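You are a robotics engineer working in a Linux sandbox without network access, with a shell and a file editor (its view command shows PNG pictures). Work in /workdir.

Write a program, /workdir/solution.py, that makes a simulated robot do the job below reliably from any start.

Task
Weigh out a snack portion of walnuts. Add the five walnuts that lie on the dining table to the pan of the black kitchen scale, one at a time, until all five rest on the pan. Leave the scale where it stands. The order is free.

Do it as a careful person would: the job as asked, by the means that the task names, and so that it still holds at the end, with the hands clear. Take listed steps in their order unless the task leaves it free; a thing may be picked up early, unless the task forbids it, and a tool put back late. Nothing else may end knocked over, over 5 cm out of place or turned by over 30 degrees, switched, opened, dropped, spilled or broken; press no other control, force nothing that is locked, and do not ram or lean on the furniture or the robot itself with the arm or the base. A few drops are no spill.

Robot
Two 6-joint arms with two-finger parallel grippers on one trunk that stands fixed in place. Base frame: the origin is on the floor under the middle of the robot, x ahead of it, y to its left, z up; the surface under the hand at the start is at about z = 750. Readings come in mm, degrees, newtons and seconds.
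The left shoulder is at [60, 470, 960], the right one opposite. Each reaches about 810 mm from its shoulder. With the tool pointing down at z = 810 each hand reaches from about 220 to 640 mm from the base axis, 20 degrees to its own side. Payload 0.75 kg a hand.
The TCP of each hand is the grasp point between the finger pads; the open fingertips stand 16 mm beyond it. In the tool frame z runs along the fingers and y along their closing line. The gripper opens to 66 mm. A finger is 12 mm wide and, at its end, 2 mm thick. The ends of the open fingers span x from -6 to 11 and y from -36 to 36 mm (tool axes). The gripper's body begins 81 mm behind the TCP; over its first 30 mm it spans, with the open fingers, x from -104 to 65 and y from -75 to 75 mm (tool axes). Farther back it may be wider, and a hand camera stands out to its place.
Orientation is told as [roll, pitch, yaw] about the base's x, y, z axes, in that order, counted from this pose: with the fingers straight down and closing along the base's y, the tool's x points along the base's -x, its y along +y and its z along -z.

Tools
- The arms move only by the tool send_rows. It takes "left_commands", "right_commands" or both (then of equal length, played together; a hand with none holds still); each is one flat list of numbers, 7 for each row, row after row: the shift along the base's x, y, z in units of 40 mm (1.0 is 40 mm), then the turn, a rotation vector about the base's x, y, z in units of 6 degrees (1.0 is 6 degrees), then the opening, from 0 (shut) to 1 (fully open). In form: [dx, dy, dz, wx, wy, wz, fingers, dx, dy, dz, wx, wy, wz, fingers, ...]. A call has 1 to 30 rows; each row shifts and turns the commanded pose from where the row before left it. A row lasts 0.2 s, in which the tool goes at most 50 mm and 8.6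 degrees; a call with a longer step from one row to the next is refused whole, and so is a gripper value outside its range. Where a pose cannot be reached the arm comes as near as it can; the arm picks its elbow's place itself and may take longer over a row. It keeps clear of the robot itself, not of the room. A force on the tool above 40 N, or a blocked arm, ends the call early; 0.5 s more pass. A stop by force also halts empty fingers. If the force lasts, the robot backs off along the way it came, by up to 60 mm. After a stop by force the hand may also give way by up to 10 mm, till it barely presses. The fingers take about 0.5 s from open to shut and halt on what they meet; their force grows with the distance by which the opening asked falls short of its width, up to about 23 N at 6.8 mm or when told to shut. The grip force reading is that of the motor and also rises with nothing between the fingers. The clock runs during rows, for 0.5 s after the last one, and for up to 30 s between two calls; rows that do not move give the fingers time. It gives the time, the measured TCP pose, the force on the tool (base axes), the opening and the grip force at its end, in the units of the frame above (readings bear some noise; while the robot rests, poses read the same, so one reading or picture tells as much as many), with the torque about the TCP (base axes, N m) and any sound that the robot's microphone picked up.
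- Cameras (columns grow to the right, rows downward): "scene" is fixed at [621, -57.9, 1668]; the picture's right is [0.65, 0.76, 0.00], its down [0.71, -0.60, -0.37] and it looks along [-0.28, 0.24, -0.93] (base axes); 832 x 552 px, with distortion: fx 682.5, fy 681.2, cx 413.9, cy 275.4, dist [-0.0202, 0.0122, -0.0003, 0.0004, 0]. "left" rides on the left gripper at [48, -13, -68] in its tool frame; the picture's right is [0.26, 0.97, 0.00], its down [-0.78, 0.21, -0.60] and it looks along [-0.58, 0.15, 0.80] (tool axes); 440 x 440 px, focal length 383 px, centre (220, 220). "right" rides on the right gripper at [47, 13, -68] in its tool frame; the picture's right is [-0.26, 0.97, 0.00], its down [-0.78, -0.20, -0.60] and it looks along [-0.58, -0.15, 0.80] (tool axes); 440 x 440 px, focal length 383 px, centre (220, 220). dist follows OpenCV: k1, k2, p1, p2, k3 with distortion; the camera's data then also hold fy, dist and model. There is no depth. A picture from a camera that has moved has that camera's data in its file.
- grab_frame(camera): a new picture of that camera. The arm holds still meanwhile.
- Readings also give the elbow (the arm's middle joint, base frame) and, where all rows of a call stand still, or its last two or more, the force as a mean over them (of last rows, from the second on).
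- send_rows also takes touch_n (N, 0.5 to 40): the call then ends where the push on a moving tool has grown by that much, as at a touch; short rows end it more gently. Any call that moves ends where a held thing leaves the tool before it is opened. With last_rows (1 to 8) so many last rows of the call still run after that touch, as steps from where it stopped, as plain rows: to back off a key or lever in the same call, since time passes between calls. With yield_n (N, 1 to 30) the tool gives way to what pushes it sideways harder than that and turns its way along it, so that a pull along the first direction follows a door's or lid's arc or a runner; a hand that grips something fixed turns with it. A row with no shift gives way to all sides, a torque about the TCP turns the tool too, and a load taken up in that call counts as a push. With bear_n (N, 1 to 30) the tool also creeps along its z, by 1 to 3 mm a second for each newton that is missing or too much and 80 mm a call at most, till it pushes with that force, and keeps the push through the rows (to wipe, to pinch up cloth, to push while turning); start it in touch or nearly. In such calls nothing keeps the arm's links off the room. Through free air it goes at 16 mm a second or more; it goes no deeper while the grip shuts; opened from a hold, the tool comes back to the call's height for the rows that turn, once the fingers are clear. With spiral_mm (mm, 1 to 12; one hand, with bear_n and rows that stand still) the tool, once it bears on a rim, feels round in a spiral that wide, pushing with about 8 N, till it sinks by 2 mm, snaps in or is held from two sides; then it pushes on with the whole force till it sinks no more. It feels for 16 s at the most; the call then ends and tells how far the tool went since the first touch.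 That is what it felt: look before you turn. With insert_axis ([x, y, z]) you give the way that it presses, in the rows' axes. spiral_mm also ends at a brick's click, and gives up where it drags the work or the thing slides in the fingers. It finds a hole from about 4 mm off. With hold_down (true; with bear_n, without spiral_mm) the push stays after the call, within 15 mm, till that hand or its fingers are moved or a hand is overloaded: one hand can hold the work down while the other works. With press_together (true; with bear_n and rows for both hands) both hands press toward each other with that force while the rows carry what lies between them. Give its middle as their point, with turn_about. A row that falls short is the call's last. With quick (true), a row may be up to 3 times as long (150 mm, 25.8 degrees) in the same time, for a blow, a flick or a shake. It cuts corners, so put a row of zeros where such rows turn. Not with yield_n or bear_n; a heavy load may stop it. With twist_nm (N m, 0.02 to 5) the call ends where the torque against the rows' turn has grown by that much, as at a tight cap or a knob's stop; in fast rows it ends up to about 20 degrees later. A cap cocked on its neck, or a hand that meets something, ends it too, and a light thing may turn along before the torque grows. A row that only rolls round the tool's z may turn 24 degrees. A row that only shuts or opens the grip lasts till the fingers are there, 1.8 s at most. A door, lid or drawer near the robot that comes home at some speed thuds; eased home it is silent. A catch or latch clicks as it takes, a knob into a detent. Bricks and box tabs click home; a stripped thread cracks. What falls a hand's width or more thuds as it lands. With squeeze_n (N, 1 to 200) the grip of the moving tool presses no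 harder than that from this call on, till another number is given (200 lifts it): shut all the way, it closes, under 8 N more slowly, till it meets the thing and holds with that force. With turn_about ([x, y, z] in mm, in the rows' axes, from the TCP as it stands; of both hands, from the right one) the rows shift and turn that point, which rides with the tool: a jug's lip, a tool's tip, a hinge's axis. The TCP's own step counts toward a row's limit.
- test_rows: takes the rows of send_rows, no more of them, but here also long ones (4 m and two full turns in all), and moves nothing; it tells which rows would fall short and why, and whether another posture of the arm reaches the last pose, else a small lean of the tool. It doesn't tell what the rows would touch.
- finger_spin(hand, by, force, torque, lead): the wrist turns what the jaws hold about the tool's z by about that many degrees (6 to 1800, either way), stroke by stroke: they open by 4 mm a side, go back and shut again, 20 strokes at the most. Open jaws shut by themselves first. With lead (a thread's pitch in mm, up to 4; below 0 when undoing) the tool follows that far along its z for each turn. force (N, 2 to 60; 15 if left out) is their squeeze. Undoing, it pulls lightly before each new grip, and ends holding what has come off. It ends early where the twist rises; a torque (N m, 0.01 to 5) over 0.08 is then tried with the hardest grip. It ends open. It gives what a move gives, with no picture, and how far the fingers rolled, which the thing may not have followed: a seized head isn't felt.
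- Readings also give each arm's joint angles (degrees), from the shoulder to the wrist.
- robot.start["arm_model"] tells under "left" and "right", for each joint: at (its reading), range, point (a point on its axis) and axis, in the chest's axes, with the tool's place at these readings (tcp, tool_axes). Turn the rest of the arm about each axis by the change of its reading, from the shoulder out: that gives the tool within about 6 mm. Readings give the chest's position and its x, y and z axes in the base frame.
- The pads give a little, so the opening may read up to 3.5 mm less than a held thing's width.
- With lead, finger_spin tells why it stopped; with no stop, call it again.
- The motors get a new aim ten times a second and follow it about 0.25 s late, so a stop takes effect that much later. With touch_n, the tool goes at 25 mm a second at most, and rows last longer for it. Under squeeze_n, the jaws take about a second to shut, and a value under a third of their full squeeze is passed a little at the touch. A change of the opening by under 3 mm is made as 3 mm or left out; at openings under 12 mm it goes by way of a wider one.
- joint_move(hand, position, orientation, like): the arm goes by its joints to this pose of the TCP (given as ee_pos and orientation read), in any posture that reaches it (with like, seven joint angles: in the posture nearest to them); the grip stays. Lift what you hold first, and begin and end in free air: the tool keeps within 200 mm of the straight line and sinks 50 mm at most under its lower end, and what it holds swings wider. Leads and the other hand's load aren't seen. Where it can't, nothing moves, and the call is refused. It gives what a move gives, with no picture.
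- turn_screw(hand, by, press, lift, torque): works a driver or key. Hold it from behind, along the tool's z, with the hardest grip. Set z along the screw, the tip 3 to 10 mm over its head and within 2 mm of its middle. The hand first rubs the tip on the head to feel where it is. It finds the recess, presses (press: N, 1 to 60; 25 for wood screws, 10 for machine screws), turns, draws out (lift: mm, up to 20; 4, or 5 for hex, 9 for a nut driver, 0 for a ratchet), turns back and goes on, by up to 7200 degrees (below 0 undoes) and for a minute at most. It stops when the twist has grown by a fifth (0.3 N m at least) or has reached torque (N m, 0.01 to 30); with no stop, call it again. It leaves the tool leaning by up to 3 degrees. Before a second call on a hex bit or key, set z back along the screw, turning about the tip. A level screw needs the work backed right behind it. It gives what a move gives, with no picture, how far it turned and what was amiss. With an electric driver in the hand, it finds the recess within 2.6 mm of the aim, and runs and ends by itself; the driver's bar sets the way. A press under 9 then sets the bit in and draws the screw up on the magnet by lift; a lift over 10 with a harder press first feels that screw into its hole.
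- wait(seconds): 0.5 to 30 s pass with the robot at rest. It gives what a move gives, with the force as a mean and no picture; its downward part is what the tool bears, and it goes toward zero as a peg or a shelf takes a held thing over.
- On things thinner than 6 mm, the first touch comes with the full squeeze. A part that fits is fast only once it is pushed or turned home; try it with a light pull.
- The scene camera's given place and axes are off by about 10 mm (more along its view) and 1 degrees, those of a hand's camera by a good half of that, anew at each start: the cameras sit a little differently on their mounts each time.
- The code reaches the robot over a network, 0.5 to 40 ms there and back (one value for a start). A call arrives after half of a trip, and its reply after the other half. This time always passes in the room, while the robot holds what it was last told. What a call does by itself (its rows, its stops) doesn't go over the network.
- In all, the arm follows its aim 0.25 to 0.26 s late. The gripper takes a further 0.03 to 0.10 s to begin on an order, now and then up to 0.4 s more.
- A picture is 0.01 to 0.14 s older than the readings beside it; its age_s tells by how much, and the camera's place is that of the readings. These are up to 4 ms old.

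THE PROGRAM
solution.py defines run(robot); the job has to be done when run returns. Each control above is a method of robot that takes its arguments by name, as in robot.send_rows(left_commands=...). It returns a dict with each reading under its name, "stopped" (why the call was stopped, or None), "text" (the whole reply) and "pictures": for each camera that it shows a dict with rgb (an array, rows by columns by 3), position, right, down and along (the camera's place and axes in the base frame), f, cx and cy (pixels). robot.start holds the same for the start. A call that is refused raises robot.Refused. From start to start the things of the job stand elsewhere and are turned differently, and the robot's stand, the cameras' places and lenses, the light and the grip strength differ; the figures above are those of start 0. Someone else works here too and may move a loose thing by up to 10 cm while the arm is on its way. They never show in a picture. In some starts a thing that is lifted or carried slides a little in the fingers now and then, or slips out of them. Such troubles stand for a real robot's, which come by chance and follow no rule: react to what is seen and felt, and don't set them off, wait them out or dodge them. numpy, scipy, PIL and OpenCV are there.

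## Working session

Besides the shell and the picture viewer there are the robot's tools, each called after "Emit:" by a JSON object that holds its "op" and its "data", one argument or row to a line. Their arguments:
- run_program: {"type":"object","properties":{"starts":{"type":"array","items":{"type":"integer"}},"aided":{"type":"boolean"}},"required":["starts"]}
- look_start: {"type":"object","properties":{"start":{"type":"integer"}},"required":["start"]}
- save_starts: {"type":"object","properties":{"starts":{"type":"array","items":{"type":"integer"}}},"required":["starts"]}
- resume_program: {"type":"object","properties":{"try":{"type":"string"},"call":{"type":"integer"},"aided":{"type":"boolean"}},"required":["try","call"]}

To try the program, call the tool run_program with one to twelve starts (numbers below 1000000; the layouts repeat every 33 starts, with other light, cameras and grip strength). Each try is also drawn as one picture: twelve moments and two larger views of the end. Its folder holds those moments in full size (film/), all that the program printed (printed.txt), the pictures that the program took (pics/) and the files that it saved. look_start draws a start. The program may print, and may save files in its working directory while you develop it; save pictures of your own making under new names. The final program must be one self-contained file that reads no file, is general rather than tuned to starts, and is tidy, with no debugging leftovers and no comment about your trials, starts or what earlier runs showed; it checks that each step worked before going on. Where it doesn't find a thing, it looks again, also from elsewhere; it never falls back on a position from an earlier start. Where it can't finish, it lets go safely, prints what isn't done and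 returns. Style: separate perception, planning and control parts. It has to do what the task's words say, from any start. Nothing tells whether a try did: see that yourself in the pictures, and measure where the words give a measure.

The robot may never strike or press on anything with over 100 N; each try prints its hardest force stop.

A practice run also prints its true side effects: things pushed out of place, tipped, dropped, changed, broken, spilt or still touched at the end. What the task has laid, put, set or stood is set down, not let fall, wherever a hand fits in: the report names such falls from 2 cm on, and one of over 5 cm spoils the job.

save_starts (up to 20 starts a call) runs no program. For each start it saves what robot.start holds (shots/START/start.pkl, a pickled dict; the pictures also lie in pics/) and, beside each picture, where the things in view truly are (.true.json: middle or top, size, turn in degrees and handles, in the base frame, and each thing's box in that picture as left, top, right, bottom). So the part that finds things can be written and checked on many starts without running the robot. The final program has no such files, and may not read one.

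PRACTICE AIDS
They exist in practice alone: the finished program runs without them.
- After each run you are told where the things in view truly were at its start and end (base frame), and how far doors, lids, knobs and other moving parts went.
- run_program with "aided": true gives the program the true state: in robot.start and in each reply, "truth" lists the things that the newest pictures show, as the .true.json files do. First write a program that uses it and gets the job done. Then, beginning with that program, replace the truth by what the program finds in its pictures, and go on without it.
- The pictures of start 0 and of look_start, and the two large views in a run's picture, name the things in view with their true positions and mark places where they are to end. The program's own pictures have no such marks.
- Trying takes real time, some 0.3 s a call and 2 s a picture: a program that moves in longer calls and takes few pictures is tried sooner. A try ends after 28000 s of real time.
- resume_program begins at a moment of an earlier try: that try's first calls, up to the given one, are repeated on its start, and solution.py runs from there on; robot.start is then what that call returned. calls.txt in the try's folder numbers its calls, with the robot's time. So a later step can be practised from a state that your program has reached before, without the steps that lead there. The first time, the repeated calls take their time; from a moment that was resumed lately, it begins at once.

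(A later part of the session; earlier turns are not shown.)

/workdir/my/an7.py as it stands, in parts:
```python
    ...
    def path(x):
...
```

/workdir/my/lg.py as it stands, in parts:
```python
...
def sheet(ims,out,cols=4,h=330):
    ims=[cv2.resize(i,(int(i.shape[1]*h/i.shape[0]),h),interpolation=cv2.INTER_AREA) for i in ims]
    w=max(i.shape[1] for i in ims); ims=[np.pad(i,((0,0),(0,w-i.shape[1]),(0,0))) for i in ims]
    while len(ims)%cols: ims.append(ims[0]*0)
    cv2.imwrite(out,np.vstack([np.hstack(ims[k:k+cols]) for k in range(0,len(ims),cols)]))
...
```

View /workdir/my/a.png

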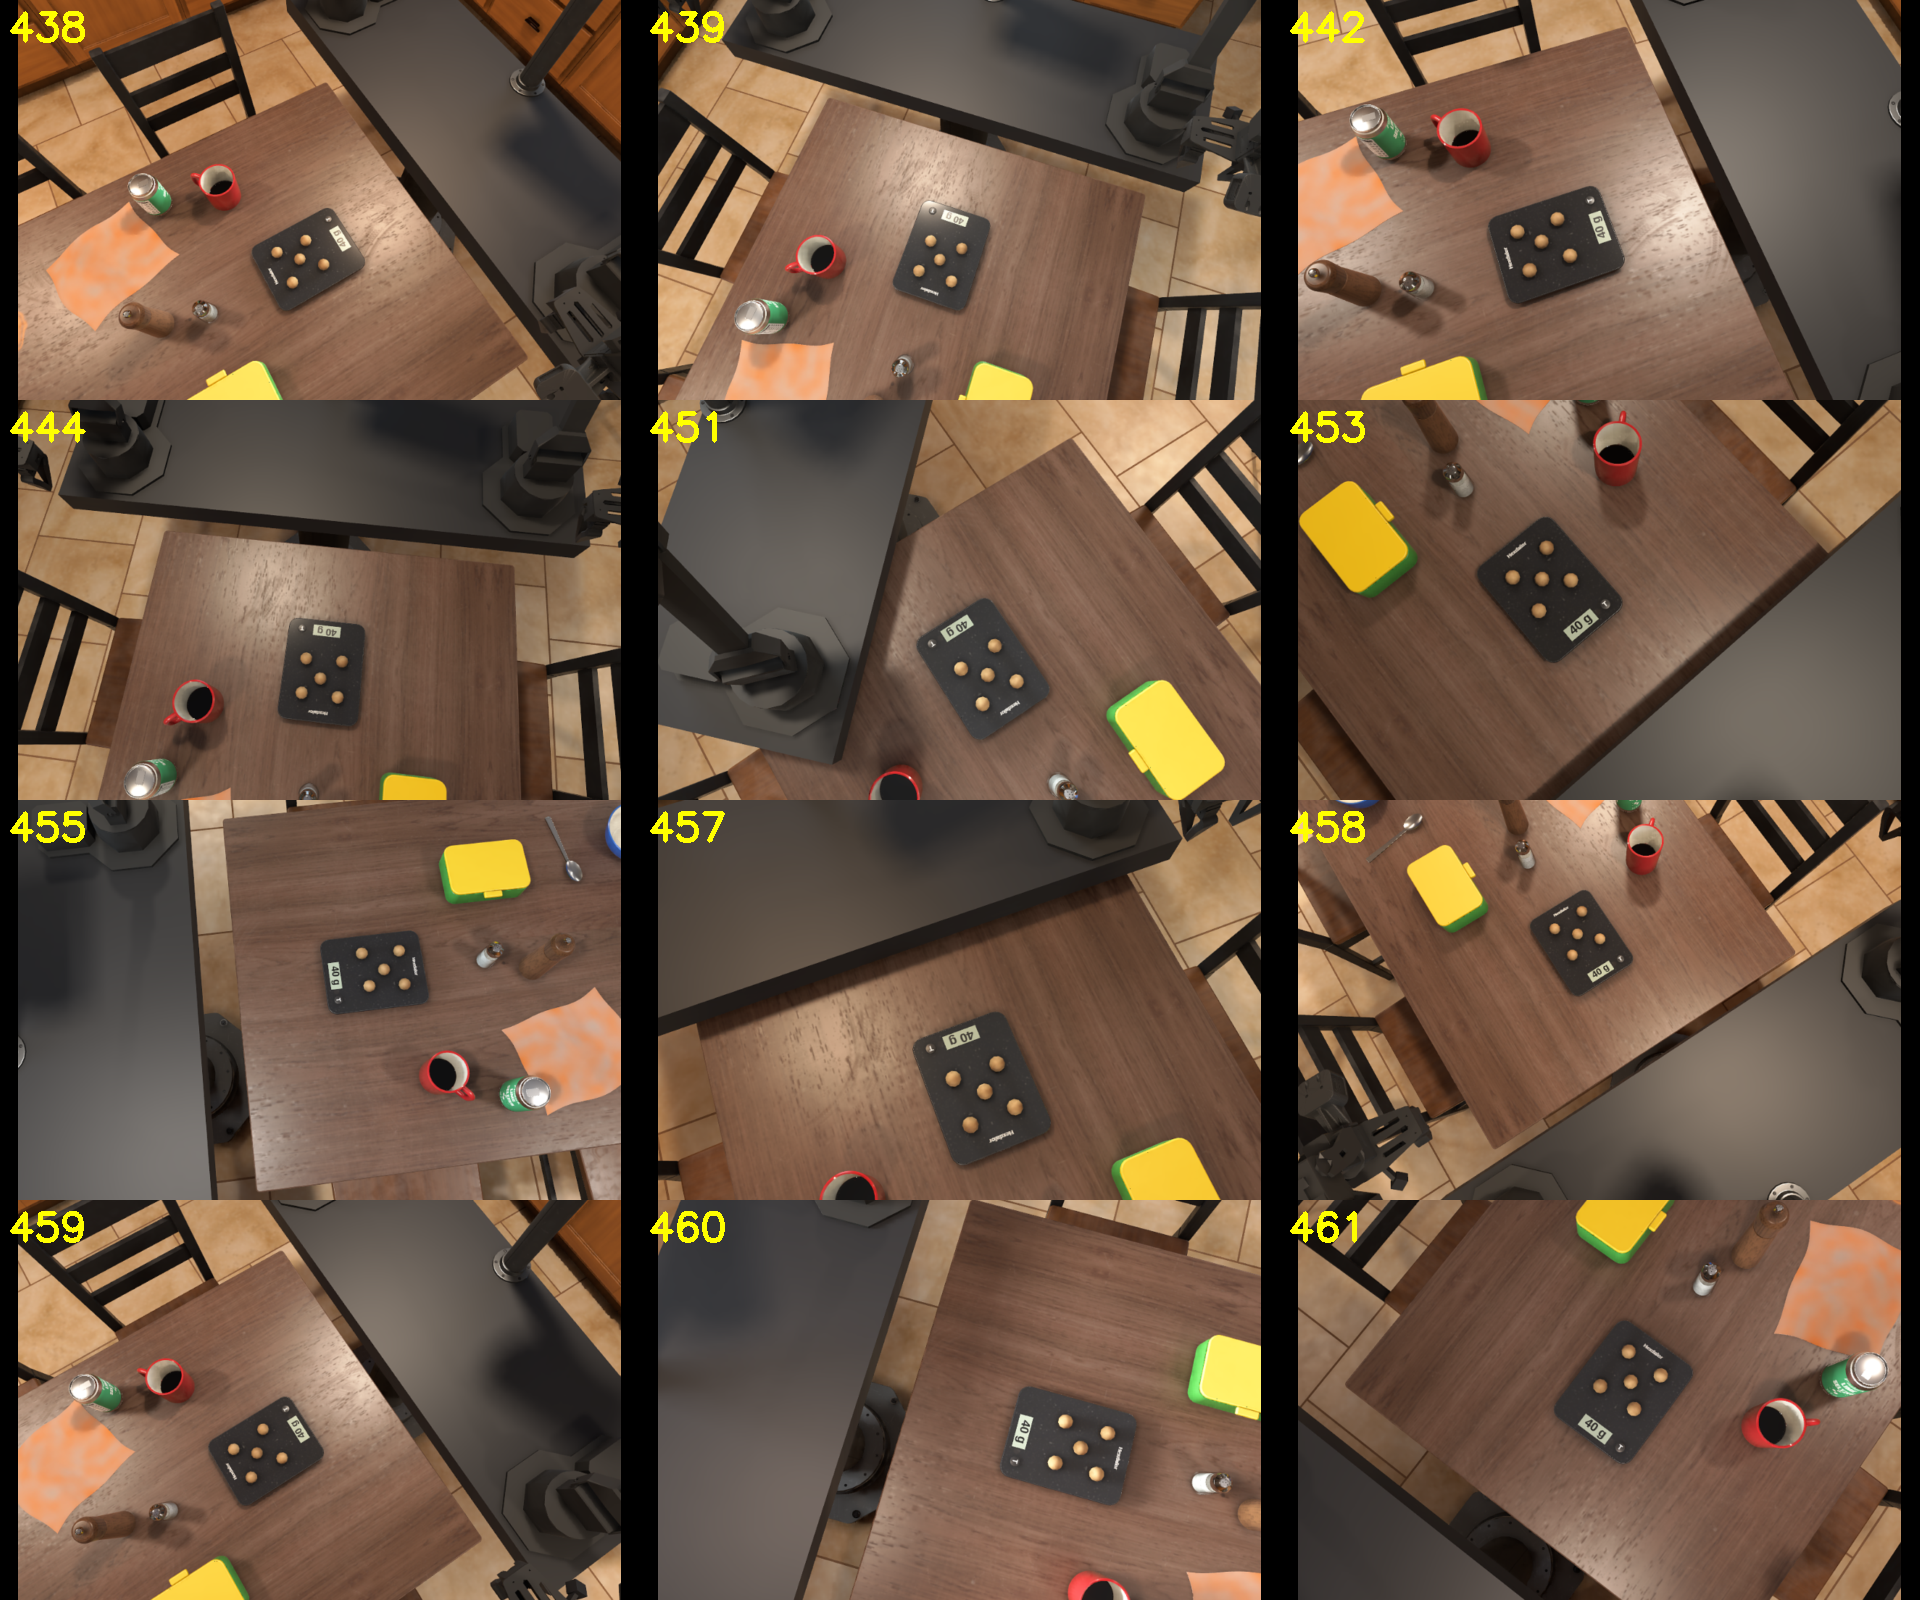

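Emit:
{"op": "run_program", "data": {
  "starts": [660,661,665,667,671,674,676,678,680,683,685,687]
}}

```text
start 660: the program ran to its end; ended at 248 s after 160 calls; force stops 0; side effects: none; picture: runs/019_start660/film.png
truly, at the start (base frame, mm): walnut middle [415.0, -47.0, 761.0], turned 171.0 degrees; kitchen scale pan top [518.0, 150.0, 768.0], turned -90.0 degrees; walnut middle [496.0, -45.0, 761.0], turned 117.0 degrees; walnut middle [657.0, 308.0, 761.0], turned 56.0 degrees; walnut middle [464.0, 337.0, 761.0], turned 32.0 degrees; walnut middle [387.0, 305.0, 761.0], turned -109.0 degrees; kitchen scale middle [500.0, 150.0, 759.0], turned -90.0 degrees; kitchen scale tare button middle [414.0, 95.0, 769.0], slid to -0.0 (shut 0.0, open 2.0); lunch box lid middle [780.0, 348.0, 804.0], turned to -0.0 degrees (shut 0.0, open 130.0); lunch box middle [780.0, 350.0, 775.0], turned 0.0 degrees
truly, at the end (base frame, mm): walnut middle [517.0, 149.0, 779.0], turned -174.0 degrees; kitchen scale pan top [518.0, 150.0, 768.0], turned -90.0 degrees; walnut middle [479.0, 112.0, 779.0], turned 127.0 degrees; walnut middle [556.0, 189.0, 779.0], turned 23.0 degrees; walnut middle [479.0, 188.0, 779.0], turned 15.0 degrees; walnut middle [558.0, 110.0, 779.0], turned -117.0 degrees
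truly, parts that move: kitchen scale tare button slides from 0 (shut) to 2 (open) mm: -0 at the start, -0 to -0 on the way, -0 at the end; lunch box lid turns from 0 (shut) to 130 (open) degrees: -0 at the start, -0 to -0 on the way, -0 at the end
Done: all 5 walnuts rest on the pan.

start 661: the program ran to its end; ended at 243 s after 154 calls; force stops 0; side effects: none; picture: runs/019_start661/film.png
truly, at the start (base frame, mm): walnut middle [409.0, -68.0, 761.0], turned 38.0 degrees; kitchen scale pan top [518.0, 100.0, 768.0], turned -90.0 degrees; walnut middle [534.0, -28.0, 761.0], turned -169.0 degrees; walnut middle [589.0, 290.0, 761.0], turned -61.0 degrees; walnut middle [500.0, 254.0, 761.0], turned -155.0 degrees; walnut middle [337.0, 273.0, 761.0], turned -168.0 degrees; kitchen scale tare button middle [414.0, 45.0, 769.0], slid to -0.0 (shut 0.0, open 2.0); kitchen scale middle [500.0, 100.0, 759.0], turned -90.0 degrees; mug middle [612.0, -154.0, 798.0], turned -50.0 degrees; lunch box lid middle [780.0, 298.0, 804.0], turned to -0.0 degrees (shut 0.0, open 130.0); lunch box middle [780.0, 300.0, 775.0], turned 0.0 degrees
truly, at the end (base frame, mm): walnut middle [518.0, 100.0, 779.0], turned 56.0 degrees; kitchen scale pan top [518.0, 100.0, 768.0], turned -90.0 degrees; walnut middle [478.0, 60.0, 779.0], turned -160.0 degrees; walnut middle [480.0, 136.0, 779.0], turned -64.0 degrees; walnut middle [555.0, 138.0, 779.0], turned -167.0 degrees; walnut middle [557.0, 61.0, 779.0], turned -171.0 degrees
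truly, parts that move: kitchen scale tare button slides from 0 (shut) to 2 (open) mm: -0 at the start, -0 to -0 on the way, -0 at the end; lunch box lid turns from 0 (shut) to 130 (open) degrees: -0 at the start, -0 to -0 on the way, -0 at the end
Done: all 5 walnuts rest on the pan.

start 665: the program ran to its end; ended at 263 s after 162 calls; force stops 0; side effects: none; picture: runs/019_start665/film.png
truly, at the start (base frame, mm): walnut middle [390.0, -86.0, 761.0], turned 107.0 degrees; kitchen scale pan top [468.0, 100.0, 768.0], turned -90.0 degrees; walnut middle [477.0, -37.0, 761.0], turned -67.0 degrees; walnut middle [493.0, 289.0, 761.0], turned -167.0 degrees; walnut middle [424.0, 264.0, 761.0], turned -172.0 degrees; walnut middle [282.0, 186.0, 761.0], turned -12.0 degrees; kitchen scale tare button middle [364.0, 45.0, 769.0], slid to -0.0 (shut 0.0, open 2.0); kitchen scale middle [450.0, 100.0, 759.0], turned -90.0 degrees; mug middle [562.0, -154.0, 798.0], turned -50.0 degrees; lunch box lid middle [730.0, 298.0, 804.0], turned to -0.0 degrees (shut 0.0, open 130.0); salt shaker middle [700.0, 100.0, 794.0], turned -90.0 degrees; lunch box middle [730.0, 300.0, 775.0], turned 0.0 degrees
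truly, at the end (base frame, mm): walnut middle [430.0, 65.0, 779.0], turned 120.0 degrees; kitchen scale pan top [468.0, 100.0, 768.0], turned -90.0 degrees; walnut middle [506.0, 65.0, 779.0], turned -57.0 degrees; walnut middle [506.0, 138.0, 779.0], turned 179.0 degrees; walnut middle [469.0, 102.0, 779.0], turned -179.0 degrees; walnut middle [430.0, 141.0, 779.0], turned 0.0 degrees
truly, parts that move: kitchen scale tare button slides from 0 (shut) to 2 (open) mm: -0 at the start, -0 to -0 on the way, -0 at the end; lunch box lid turns from 0 (shut) to 130 (open) degrees: -0 at the start, -0 to -0 on the way, -0 at the end
Looking again: the right camera did not show the fingertips clearly.
Done: all 5 walnuts rest on the pan.

start 667: the program ran to its end; ended at 238 s after 153 calls; force stops 0; side effects: none; picture: runs/019_start667/film.png
truly, at the start (base frame, mm): walnut middle [357.0, -61.0, 761.0], turned -65.0 degrees; kitchen scale pan top [468.0, 100.0, 768.0], turned -90.0 degrees; walnut middle [440.0, -113.0, 761.0], turned 95.0 degrees; walnut middle [511.0, 239.0, 761.0], turned 155.0 degrees; walnut middle [392.0, 279.0, 761.0], turned 98.0 degrees; walnut middle [259.0, 269.0, 761.0], turned -154.0 degrees; kitchen scale tare button middle [364.0, 45.0, 769.0], slid to -0.0 (shut 0.0, open 2.0); kitchen scale middle [450.0, 100.0, 759.0], turned -90.0 degrees; mug middle [562.0, -154.0, 798.0], turned -50.0 degrees; lunch box lid middle [730.0, 298.0, 804.0], turned to -0.0 degrees (shut 0.0, open 130.0); lunch box middle [730.0, 300.0, 775.0], turned 0.0 degrees; salt shaker middle [700.0, 100.0, 794.0], turned -90.0 degrees
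truly, at the end (base frame, mm): walnut middle [508.0, 63.0, 779.0], turned -47.0 degrees; kitchen scale pan top [468.0, 100.0, 768.0], turned -90.0 degrees; walnut middle [435.0, 66.0, 779.0], turned 112.0 degrees; walnut middle [505.0, 140.0, 779.0], turned 146.0 degrees; walnut middle [469.0, 101.0, 779.0], turned 119.0 degrees; walnut middle [430.0, 138.0, 779.0], turned -151.0 degrees
truly, parts that move: kitchen scale tare button slides from 0 (shut) to 2 (open) mm: -0 at the start, -0 to -0 on the way, -0 at the end; lunch box lid turns from 0 (shut) to 130 (open) degrees: -0 at the start, -0 to -0 on the way, -0 at the end
Done: all 5 walnuts rest on the pan.

start 671: the program ran to its end; ended at 250 s after 154 calls; force stops 0; side effects: none; picture: runs/019_start671/film.png
truly, at the start (base frame, mm): walnut middle [389.0, -106.0, 761.0], turned -17.0 degrees; kitchen scale pan top [468.0, 50.0, 768.0], turned -90.0 degrees; walnut middle [449.0, -139.0, 761.0], turned -173.0 degrees; walnut middle [480.0, 168.0, 761.0], turned 98.0 degrees; walnut middle [407.0, 184.0, 761.0], turned 5.0 degrees; walnut middle [293.0, 211.0, 761.0], turned 43.0 degrees; kitchen scale tare button middle [364.0, -5.0, 769.0], slid to -0.0 (shut 0.0, open 2.0); mug middle [562.0, -204.0, 798.0], turned -50.0 degrees; kitchen scale middle [450.0, 50.0, 759.0], turned -90.0 degrees; empty seltzer can middle [700.0, -250.0, 811.0], turned -90.0 degrees; salt shaker middle [700.0, 50.0, 794.0], turned -90.0 degrees; lunch box lid middle [730.0, 248.0, 804.0], turned to -0.0 degrees (shut 0.0, open 130.0); lunch box middle [730.0, 250.0, 775.0], turned 0.0 degrees; pepper mill middle [800.0, 20.0, 840.0], turned -90.0 degrees
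truly, at the end (base frame, mm): walnut middle [509.0, 16.0, 779.0], turned -19.0 degrees; kitchen scale pan top [468.0, 50.0, 768.0], turned -90.0 degrees; walnut middle [434.0, 16.0, 779.0], turned -146.0 degrees; walnut middle [432.0, 88.0, 779.0], turned 129.0 degrees; walnut middle [470.0, 48.0, 779.0], turned -35.0 degrees; walnut middle [508.0, 89.0, 779.0], turned 51.0 degrees
truly, parts that move: kitchen scale tare button slides from 0 (shut) to 2 (open) mm: -0 at the start, -0 to -0 on the way, -0 at the end; lunch box lid turns from 0 (shut) to 130 (open) degrees: -0 at the start, -0 to -0 on the way, -0 at the end
Done: all 5 walnuts rest on the pan.

start 674: the program ran to its end; ended at 252 s after 153 calls; force stops 0; side effects: none; picture: runs/019_start674/film.png
truly, at the start (base frame, mm): walnut middle [333.0, -40.0, 761.0], turned -15.0 degrees; kitchen scale pan top [518.0, 100.0, 768.0], turned -90.0 degrees; walnut middle [499.0, -99.0, 761.0], turned -103.0 degrees; walnut middle [517.0, 239.0, 761.0], turned 29.0 degrees; walnut middle [468.0, 233.0, 761.0], turned 110.0 degrees; walnut middle [282.0, 206.0, 761.0], turned 180.0 degrees; kitchen scale tare button middle [414.0, 45.0, 769.0], slid to -0.0 (shut 0.0, open 2.0); kitchen scale middle [500.0, 100.0, 759.0], turned -90.0 degrees; mug middle [612.0, -154.0, 798.0], turned -50.0 degrees; lunch box lid middle [780.0, 298.0, 804.0], turned to -0.0 degrees (shut 0.0, open 130.0); salt shaker middle [750.0, 100.0, 794.0], turned -90.0 degrees; lunch box middle [780.0, 300.0, 775.0], turned 0.0 degrees
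truly, at the end (base frame, mm): walnut middle [482.0, 140.0, 779.0], turned 8.0 degrees; kitchen scale pan top [518.0, 100.0, 768.0], turned -90.0 degrees; walnut middle [485.0, 68.0, 779.0], turned -89.0 degrees; walnut middle [557.0, 139.0, 779.0], turned 21.0 degrees; walnut middle [557.0, 63.0, 779.0], turned 111.0 degrees; walnut middle [518.0, 100.0, 779.0], turned 156.0 degrees
truly, parts that move: kitchen scale tare button slides from 0 (shut) to 2 (open) mm: -0 at the start, -0 to -0 on the way, -0 at the end; lunch box lid turns from 0 (shut) to 130 (open) degrees: -0 at the start, -0 to -0 on the way, -0 at the end
Done: all 5 walnuts rest on the pan.

start 676: the program ran to its end; ended at 244 s after 154 calls; force stops 0; side effects: none; picture: runs/019_start676/film.png
truly, at the start (base frame, mm): walnut middle [450.0, -142.0, 761.0], turned 116.0 degrees; kitchen scale pan top [518.0, 50.0, 768.0], turned -90.0 degrees; walnut middle [529.0, -87.0, 761.0], turned -171.0 degrees; walnut middle [585.0, 223.0, 761.0], turned 105.0 degrees; walnut middle [483.0, 184.0, 761.0], turned -170.0 degrees; walnut middle [319.0, 150.0, 761.0], turned -163.0 degrees; kitchen scale tare button middle [414.0, -5.0, 769.0], slid to -0.0 (shut 0.0, open 2.0); mug middle [612.0, -204.0, 798.0], turned -50.0 degrees; kitchen scale middle [500.0, 50.0, 759.0], turned -90.0 degrees; lunch box lid middle [780.0, 248.0, 804.0], turned to -0.0 degrees (shut 0.0, open 130.0); empty seltzer can middle [750.0, -250.0, 811.0], turned -90.0 degrees; lunch box middle [780.0, 250.0, 775.0], turned 0.0 degrees; salt shaker middle [750.0, 50.0, 794.0], turned -90.0 degrees
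truly, at the end (base frame, mm): walnut middle [559.0, 15.0, 779.0], turned 143.0 degrees; kitchen scale pan top [518.0, 50.0, 768.0], turned -90.0 degrees; walnut middle [481.0, 12.0, 779.0], turned -142.0 degrees; walnut middle [483.0, 87.0, 779.0], turned 89.0 degrees; walnut middle [558.0, 87.0, 779.0], turned -172.0 degrees; walnut middle [520.0, 48.0, 779.0], turned -153.0 degrees
truly, parts that move: kitchen scale tare button slides from 0 (shut) to 2 (open) mm: -0 at the start, -0 to -0 on the way, -0 at the end; lunch box lid turns from 0 (shut) to 130 (open) degrees: -0 at the start, -0 to -0 on the way, -0 at the end
Done: all 5 walnuts rest on the pan.

start 678: the program ran to its end; ended at 254 s after 158 calls; force stops 0; side effects: none; picture: runs/019_start678/film.png
truly, at the start (base frame, mm): walnut middle [393.0, -88.0, 761.0], turned 171.0 degrees; kitchen scale pan top [518.0, 100.0, 768.0], turned -90.0 degrees; walnut middle [496.0, -63.0, 761.0], turned 135.0 degrees; walnut middle [548.0, 278.0, 761.0], turned 11.0 degrees; walnut middle [458.0, 297.0, 761.0], turned -98.0 degrees; walnut middle [275.0, 257.0, 761.0], turned 12.0 degrees; kitchen scale tare button middle [414.0, 45.0, 769.0], slid to -0.0 (shut 0.0, open 2.0); kitchen scale middle [500.0, 100.0, 759.0], turned -90.0 degrees; mug middle [612.0, -154.0, 798.0], turned -50.0 degrees; lunch box lid middle [780.0, 298.0, 804.0], turned to -0.0 degrees (shut 0.0, open 130.0); lunch box middle [780.0, 300.0, 775.0], turned 0.0 degrees; salt shaker middle [750.0, 100.0, 794.0], turned -90.0 degrees
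truly, at the end (base frame, mm): walnut middle [482.0, 139.0, 779.0], turned -170.0 degrees; kitchen scale pan top [518.0, 99.0, 768.0], turned -90.0 degrees; walnut middle [484.0, 69.0, 779.0], turned 144.0 degrees; walnut middle [560.0, 135.0, 779.0], turned -1.0 degrees; walnut middle [561.0, 59.0, 779.0], turned -113.0 degrees; walnut middle [522.0, 97.0, 779.0], turned 57.0 degrees
truly, parts that move: kitchen scale tare button slides from 0 (shut) to 2 (open) mm: -0 at the start, -0 to -0 on the way, -0 at the end; lunch box lid turns from 0 (shut) to 130 (open) degrees: -0 at the start, -0 to -0 on the way, -0 at the end
Done: all 5 walnuts rest on the pan.

start 680: the program ran to its end; ended at 252 s after 157 calls; force stops 0; side effects: none; picture: runs/019_start680/film.png
truly, at the start (base frame, mm): walnut middle [408.0, -123.0, 761.0], turned -97.0 degrees; kitchen scale pan top [518.0, 0.0, 768.0], turned -90.0 degrees; walnut middle [491.0, -122.0, 761.0], turned 55.0 degrees; walnut middle [547.0, 131.0, 761.0], turned -132.0 degrees; walnut middle [459.0, 209.0, 761.0], turned -142.0 degrees; walnut middle [311.0, 215.0, 761.0], turned 13.0 degrees; kitchen scale tare button middle [414.0, -55.0, 769.0], slid to -0.0 (shut 0.0, open 2.0); kitchen scale middle [500.0, 0.0, 759.0], turned -90.0 degrees; mug middle [612.0, -254.0, 798.0], turned -50.0 degrees
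truly, at the end (base frame, mm): walnut middle [482.0, -35.0, 779.0], turned -106.0 degrees; kitchen scale pan top [518.0, 0.0, 768.0], turned -90.0 degrees; walnut middle [560.0, -36.0, 779.0], turned 36.0 degrees; walnut middle [478.0, 40.0, 779.0], turned -142.0 degrees; walnut middle [522.0, -4.0, 779.0], turned -157.0 degrees; walnut middle [563.0, 31.0, 779.0], turned 19.0 degrees
truly, parts that move: kitchen scale tare button slides from 0 (shut) to 2 (open) mm: -0 at the start, -0 to -0 on the way, -0 at the end; lunch box lid turns from 0 (shut) to 130 (open) degrees: -0 at the start, -0 to -0 on the way, -0 at the end
Done: all 5 walnuts rest on the pan.

start 683: the program ran to its end; ended at 240 s after 148 calls; force stops 0; side effects: none; picture: runs/019_start683/film.png
truly, at the start (base frame, mm): walnut middle [407.0, -99.0, 761.0], turned 174.0 degrees; kitchen scale pan top [468.0, 100.0, 768.0], turned -90.0 degrees; walnut middle [512.0, -47.0, 761.0], turned 155.0 degrees; walnut middle [590.0, 155.0, 761.0], turned -115.0 degrees; walnut middle [443.0, 219.0, 761.0], turned -148.0 degrees; walnut middle [335.0, 223.0, 761.0], turned -80.0 degrees; kitchen scale tare button middle [364.0, 45.0, 769.0], slid to -0.0 (shut 0.0, open 2.0); kitchen scale middle [450.0, 100.0, 759.0], turned -90.0 degrees; mug middle [562.0, -154.0, 798.0], turned -50.0 degrees; salt shaker middle [700.0, 100.0, 794.0], turned -90.0 degrees; lunch box lid middle [730.0, 298.0, 804.0], turned to -0.0 degrees (shut 0.0, open 130.0)
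truly, at the end (base frame, mm): walnut middle [502.0, 64.0, 779.0], turned -169.0 degrees; kitchen scale pan top [468.0, 100.0, 768.0], turned -90.0 degrees; walnut middle [430.0, 62.0, 779.0], turned -150.0 degrees; walnut middle [506.0, 139.0, 779.0], turned -147.0 degrees; walnut middle [430.0, 140.0, 779.0], turned -117.0 degrees; walnut middle [468.0, 103.0, 779.0], turned -91.0 degrees
truly, parts that move: kitchen scale tare button slides from 0 (shut) to 2 (open) mm: -0 at the start, -0 to -0 on the way, -0 at the end; lunch box lid turns from 0 (shut) to 130 (open) degrees: -0 at the start, -0 to -0 on the way, -0 at the end
Done: all 5 walnuts rest on the pan.

start 685: the program ran to its end; ended at 244 s after 151 calls; force stops 0; side effects: none; picture: runs/019_start685/film.png
truly, at the start (base frame, mm): walnut middle [451.0, -131.0, 761.0], turned -106.0 degrees; kitchen scale pan top [518.0, 50.0, 768.0], turned -90.0 degrees; walnut middle [514.0, -130.0, 761.0], turned -11.0 degrees; walnut middle [559.0, 210.0, 761.0], turned 119.0 degrees; walnut middle [475.0, 213.0, 761.0], turned 55.0 degrees; walnut middle [348.0, 236.0, 761.0], turned -69.0 degrees; kitchen scale tare button middle [414.0, -5.0, 769.0], slid to -0.0 (shut 0.0, open 2.0); kitchen scale middle [500.0, 50.0, 759.0], turned -90.0 degrees; mug middle [612.0, -204.0, 798.0], turned -50.0 degrees; lunch box lid middle [780.0, 248.0, 804.0], turned to -0.0 degrees (shut 0.0, open 130.0); lunch box middle [780.0, 250.0, 775.0], turned 0.0 degrees; salt shaker middle [750.0, 50.0, 794.0], turned -90.0 degrees
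truly, at the end (base frame, mm): walnut middle [558.0, 17.0, 779.0], turned -83.0 degrees; kitchen scale pan top [518.0, 50.0, 768.0], turned -90.0 degrees; walnut middle [483.0, 18.0, 779.0], turned 15.0 degrees; walnut middle [482.0, 87.0, 779.0], turned 105.0 degrees; walnut middle [519.0, 49.0, 779.0], turned 35.0 degrees; walnut middle [559.0, 85.0, 779.0], turned -65.0 degrees
truly, parts that move: kitchen scale tare button slides from 0 (shut) to 2 (open) mm: -0 at the start, -0 to -0 on the way, -0 at the end; lunch box lid turns from 0 (shut) to 130 (open) degrees: -0 at the start, -0 to -0 on the way, -0 at the end
Done: all 5 walnuts rest on the pan.

start 687: the program ran to its end; ended at 249 s after 158 calls; force stops 0; side effects: none; picture: runs/019_start687/film.png
truly, at the start (base frame, mm): walnut middle [461.0, -66.0, 761.0], turned -55.0 degrees; kitchen scale pan top [568.0, 100.0, 768.0], turned -90.0 degrees; walnut middle [538.0, -32.0, 761.0], turned -22.0 degrees; walnut middle [627.0, 272.0, 761.0], turned 121.0 degrees; walnut middle [523.0, 262.0, 761.0], turned -157.0 degrees; walnut middle [409.0, 215.0, 761.0], turned 93.0 degrees; kitchen scale tare button middle [464.0, 45.0, 769.0], slid to -0.0 (shut 0.0, open 2.0); kitchen scale middle [550.0, 100.0, 759.0], turned -90.0 degrees; mug middle [662.0, -154.0, 798.0], turned -50.0 degrees
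truly, at the end (base frame, mm): walnut middle [531.0, 141.0, 779.0], turned -38.0 degrees; kitchen scale pan top [568.0, 100.0, 768.0], turned -90.0 degrees; walnut middle [535.0, 67.0, 779.0], turned -15.0 degrees; walnut middle [608.0, 137.0, 779.0], turned 108.0 degrees; walnut middle [609.0, 61.0, 779.0], turned -169.0 degrees; walnut middle [569.0, 99.0, 779.0], turned 84.0 degrees
truly, parts that move: kitchen scale tare button slides from 0 (shut) to 2 (open) mm: -0 at the start, -0 to -0 on the way, -0 at the end; lunch box lid turns from 0 (shut) to 130 (open) degrees: -0 at the start, -0 to -0 on the way, -0 at the end
Done: all 5 walnuts rest on the pan.
```

```bash
cd /workdir && md5sum solution.py runs/019_start678/solution.py && python3 - <<'EOF'
import glob,cv2,sys,numpy as np
sys.path.insert(0,'/workdir/my')
from lg import sheet
ims=[]
for d in sorted(glob.glob('/workdir/runs/019_*')):
    f=sorted(glob.glob(d+'/film/*'))
    im=cv2.imread(f[-1]); cv2.putText(im,d.split('start')[-1],(8,40),0,1.3,(0,255,255),3); ims.append(im)
sheet(ims,'/workdir/my/a.png',cols=3,h=340)
EOF
head -c 500 runs/019_start678/calls.txt; echo; grep -il "stop\|thud\|sound" runs/018_*/calls.txt runs/019_*/calls.txt; ls runs/019_start678/pics | head -8
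```

```text
8056a6d6b952506ebbd51a000f8a1907  solution.py
8056a6d6b952506ebbd51a000f8a1907  runs/019_start678/solution.py
1 5.3 s send_rows
2 9.9 s send_rows
3 9.9 s grab_frame
4 17.8 s send_rows
5 19.3 s send_rows
6 19.3 s grab_frame
7 19.4 s grab_frame
8 22.5 s send_rows
9 22.5 s grab_frame
10 24.9 s send_rows
11 24.9 s grab_frame
12 26.7 s send_rows
13 26.8 s grab_frame
14 28.5 s send_rows
15 30.1 s send_rows
16 31.5 s send_rows
17 33.5 s send_rows
18 35.0 s send_rows
19 35.1 s grab_frame
20 38.4 s send_rows
21 38.5 s grab_frame
22 38.5 s grab_frame
23 40.5 s send_rows
24 42.0 s send_rows
25 43.5 s send_rows
26 
000_left.json
000_left.png
000_right.json
000_right.png
000_scene.json
000_scene.png
004_scene.json
004_scene.png
```

View /workdir/my/a.png

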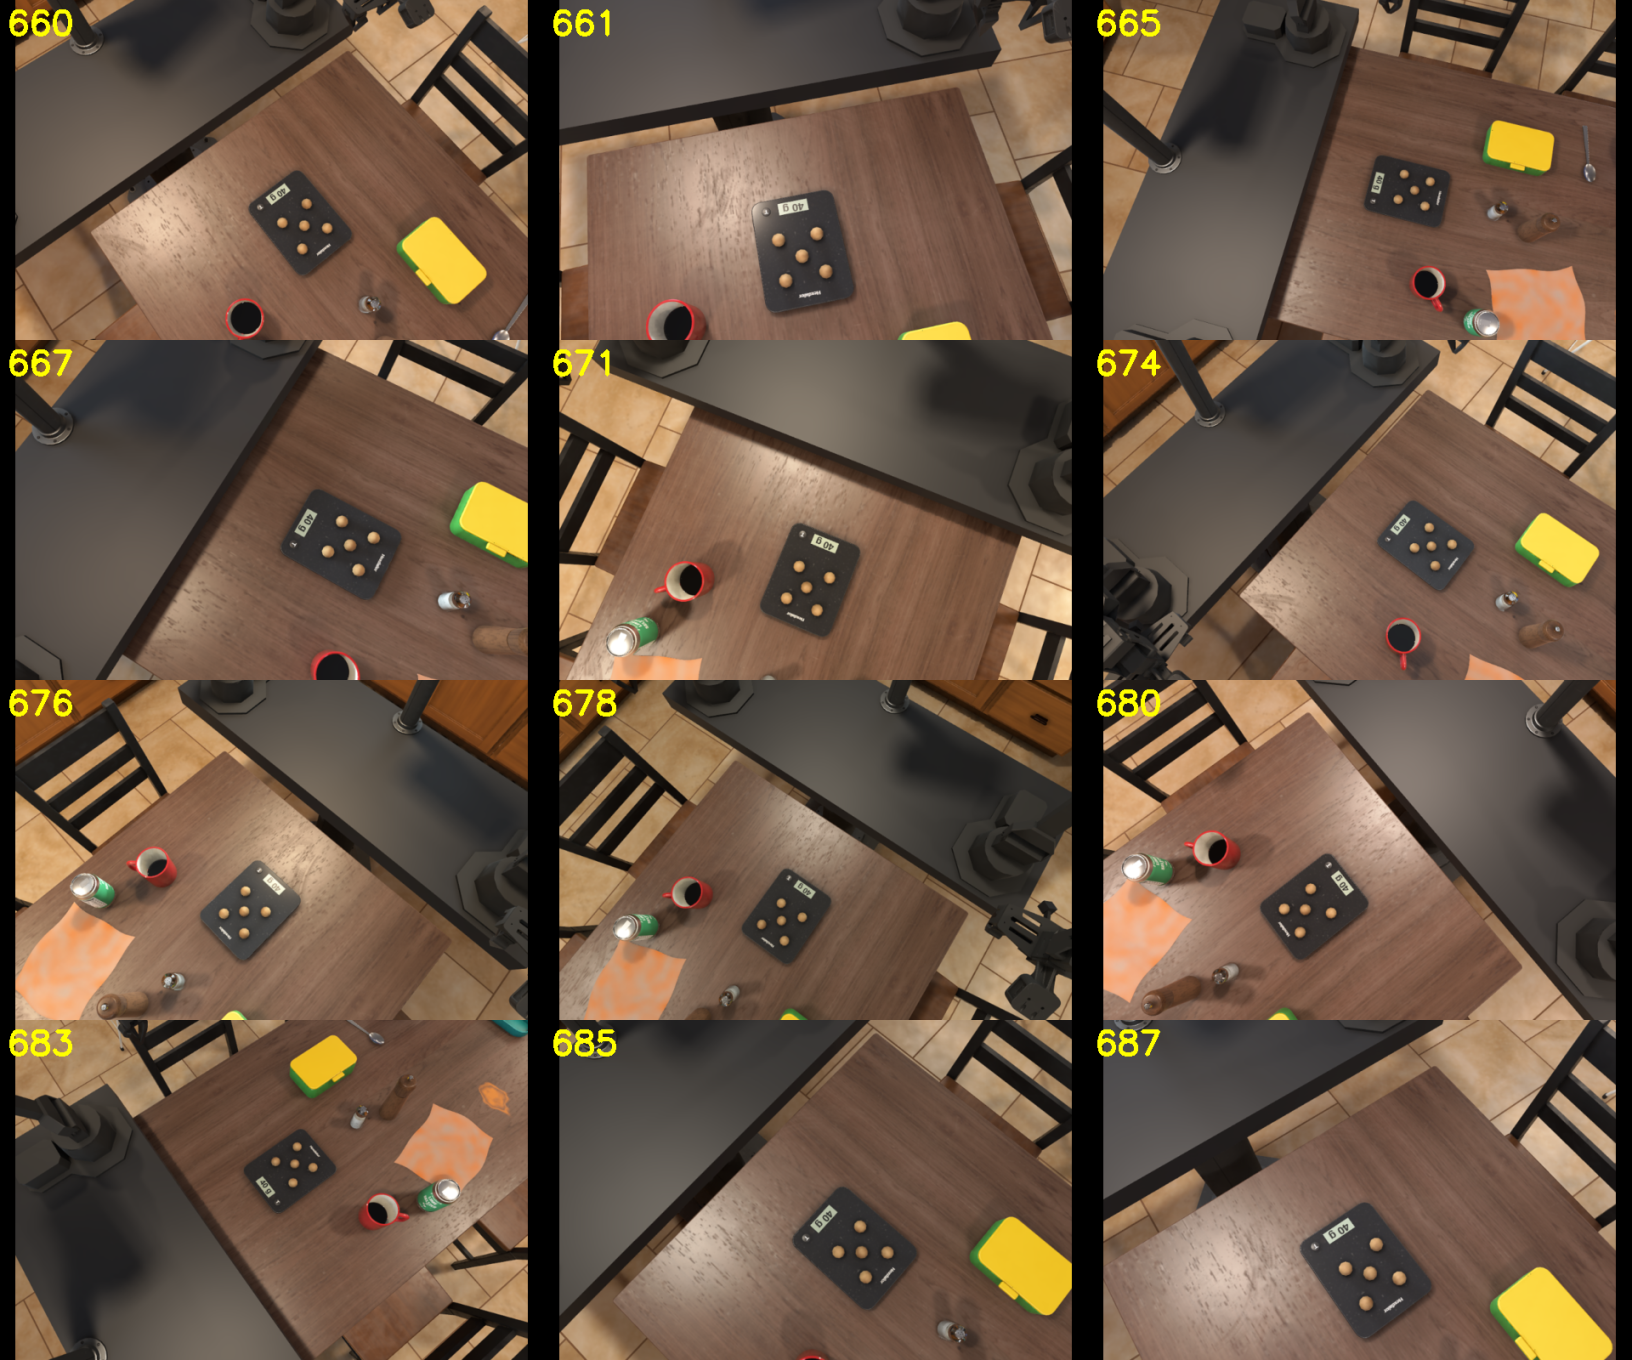

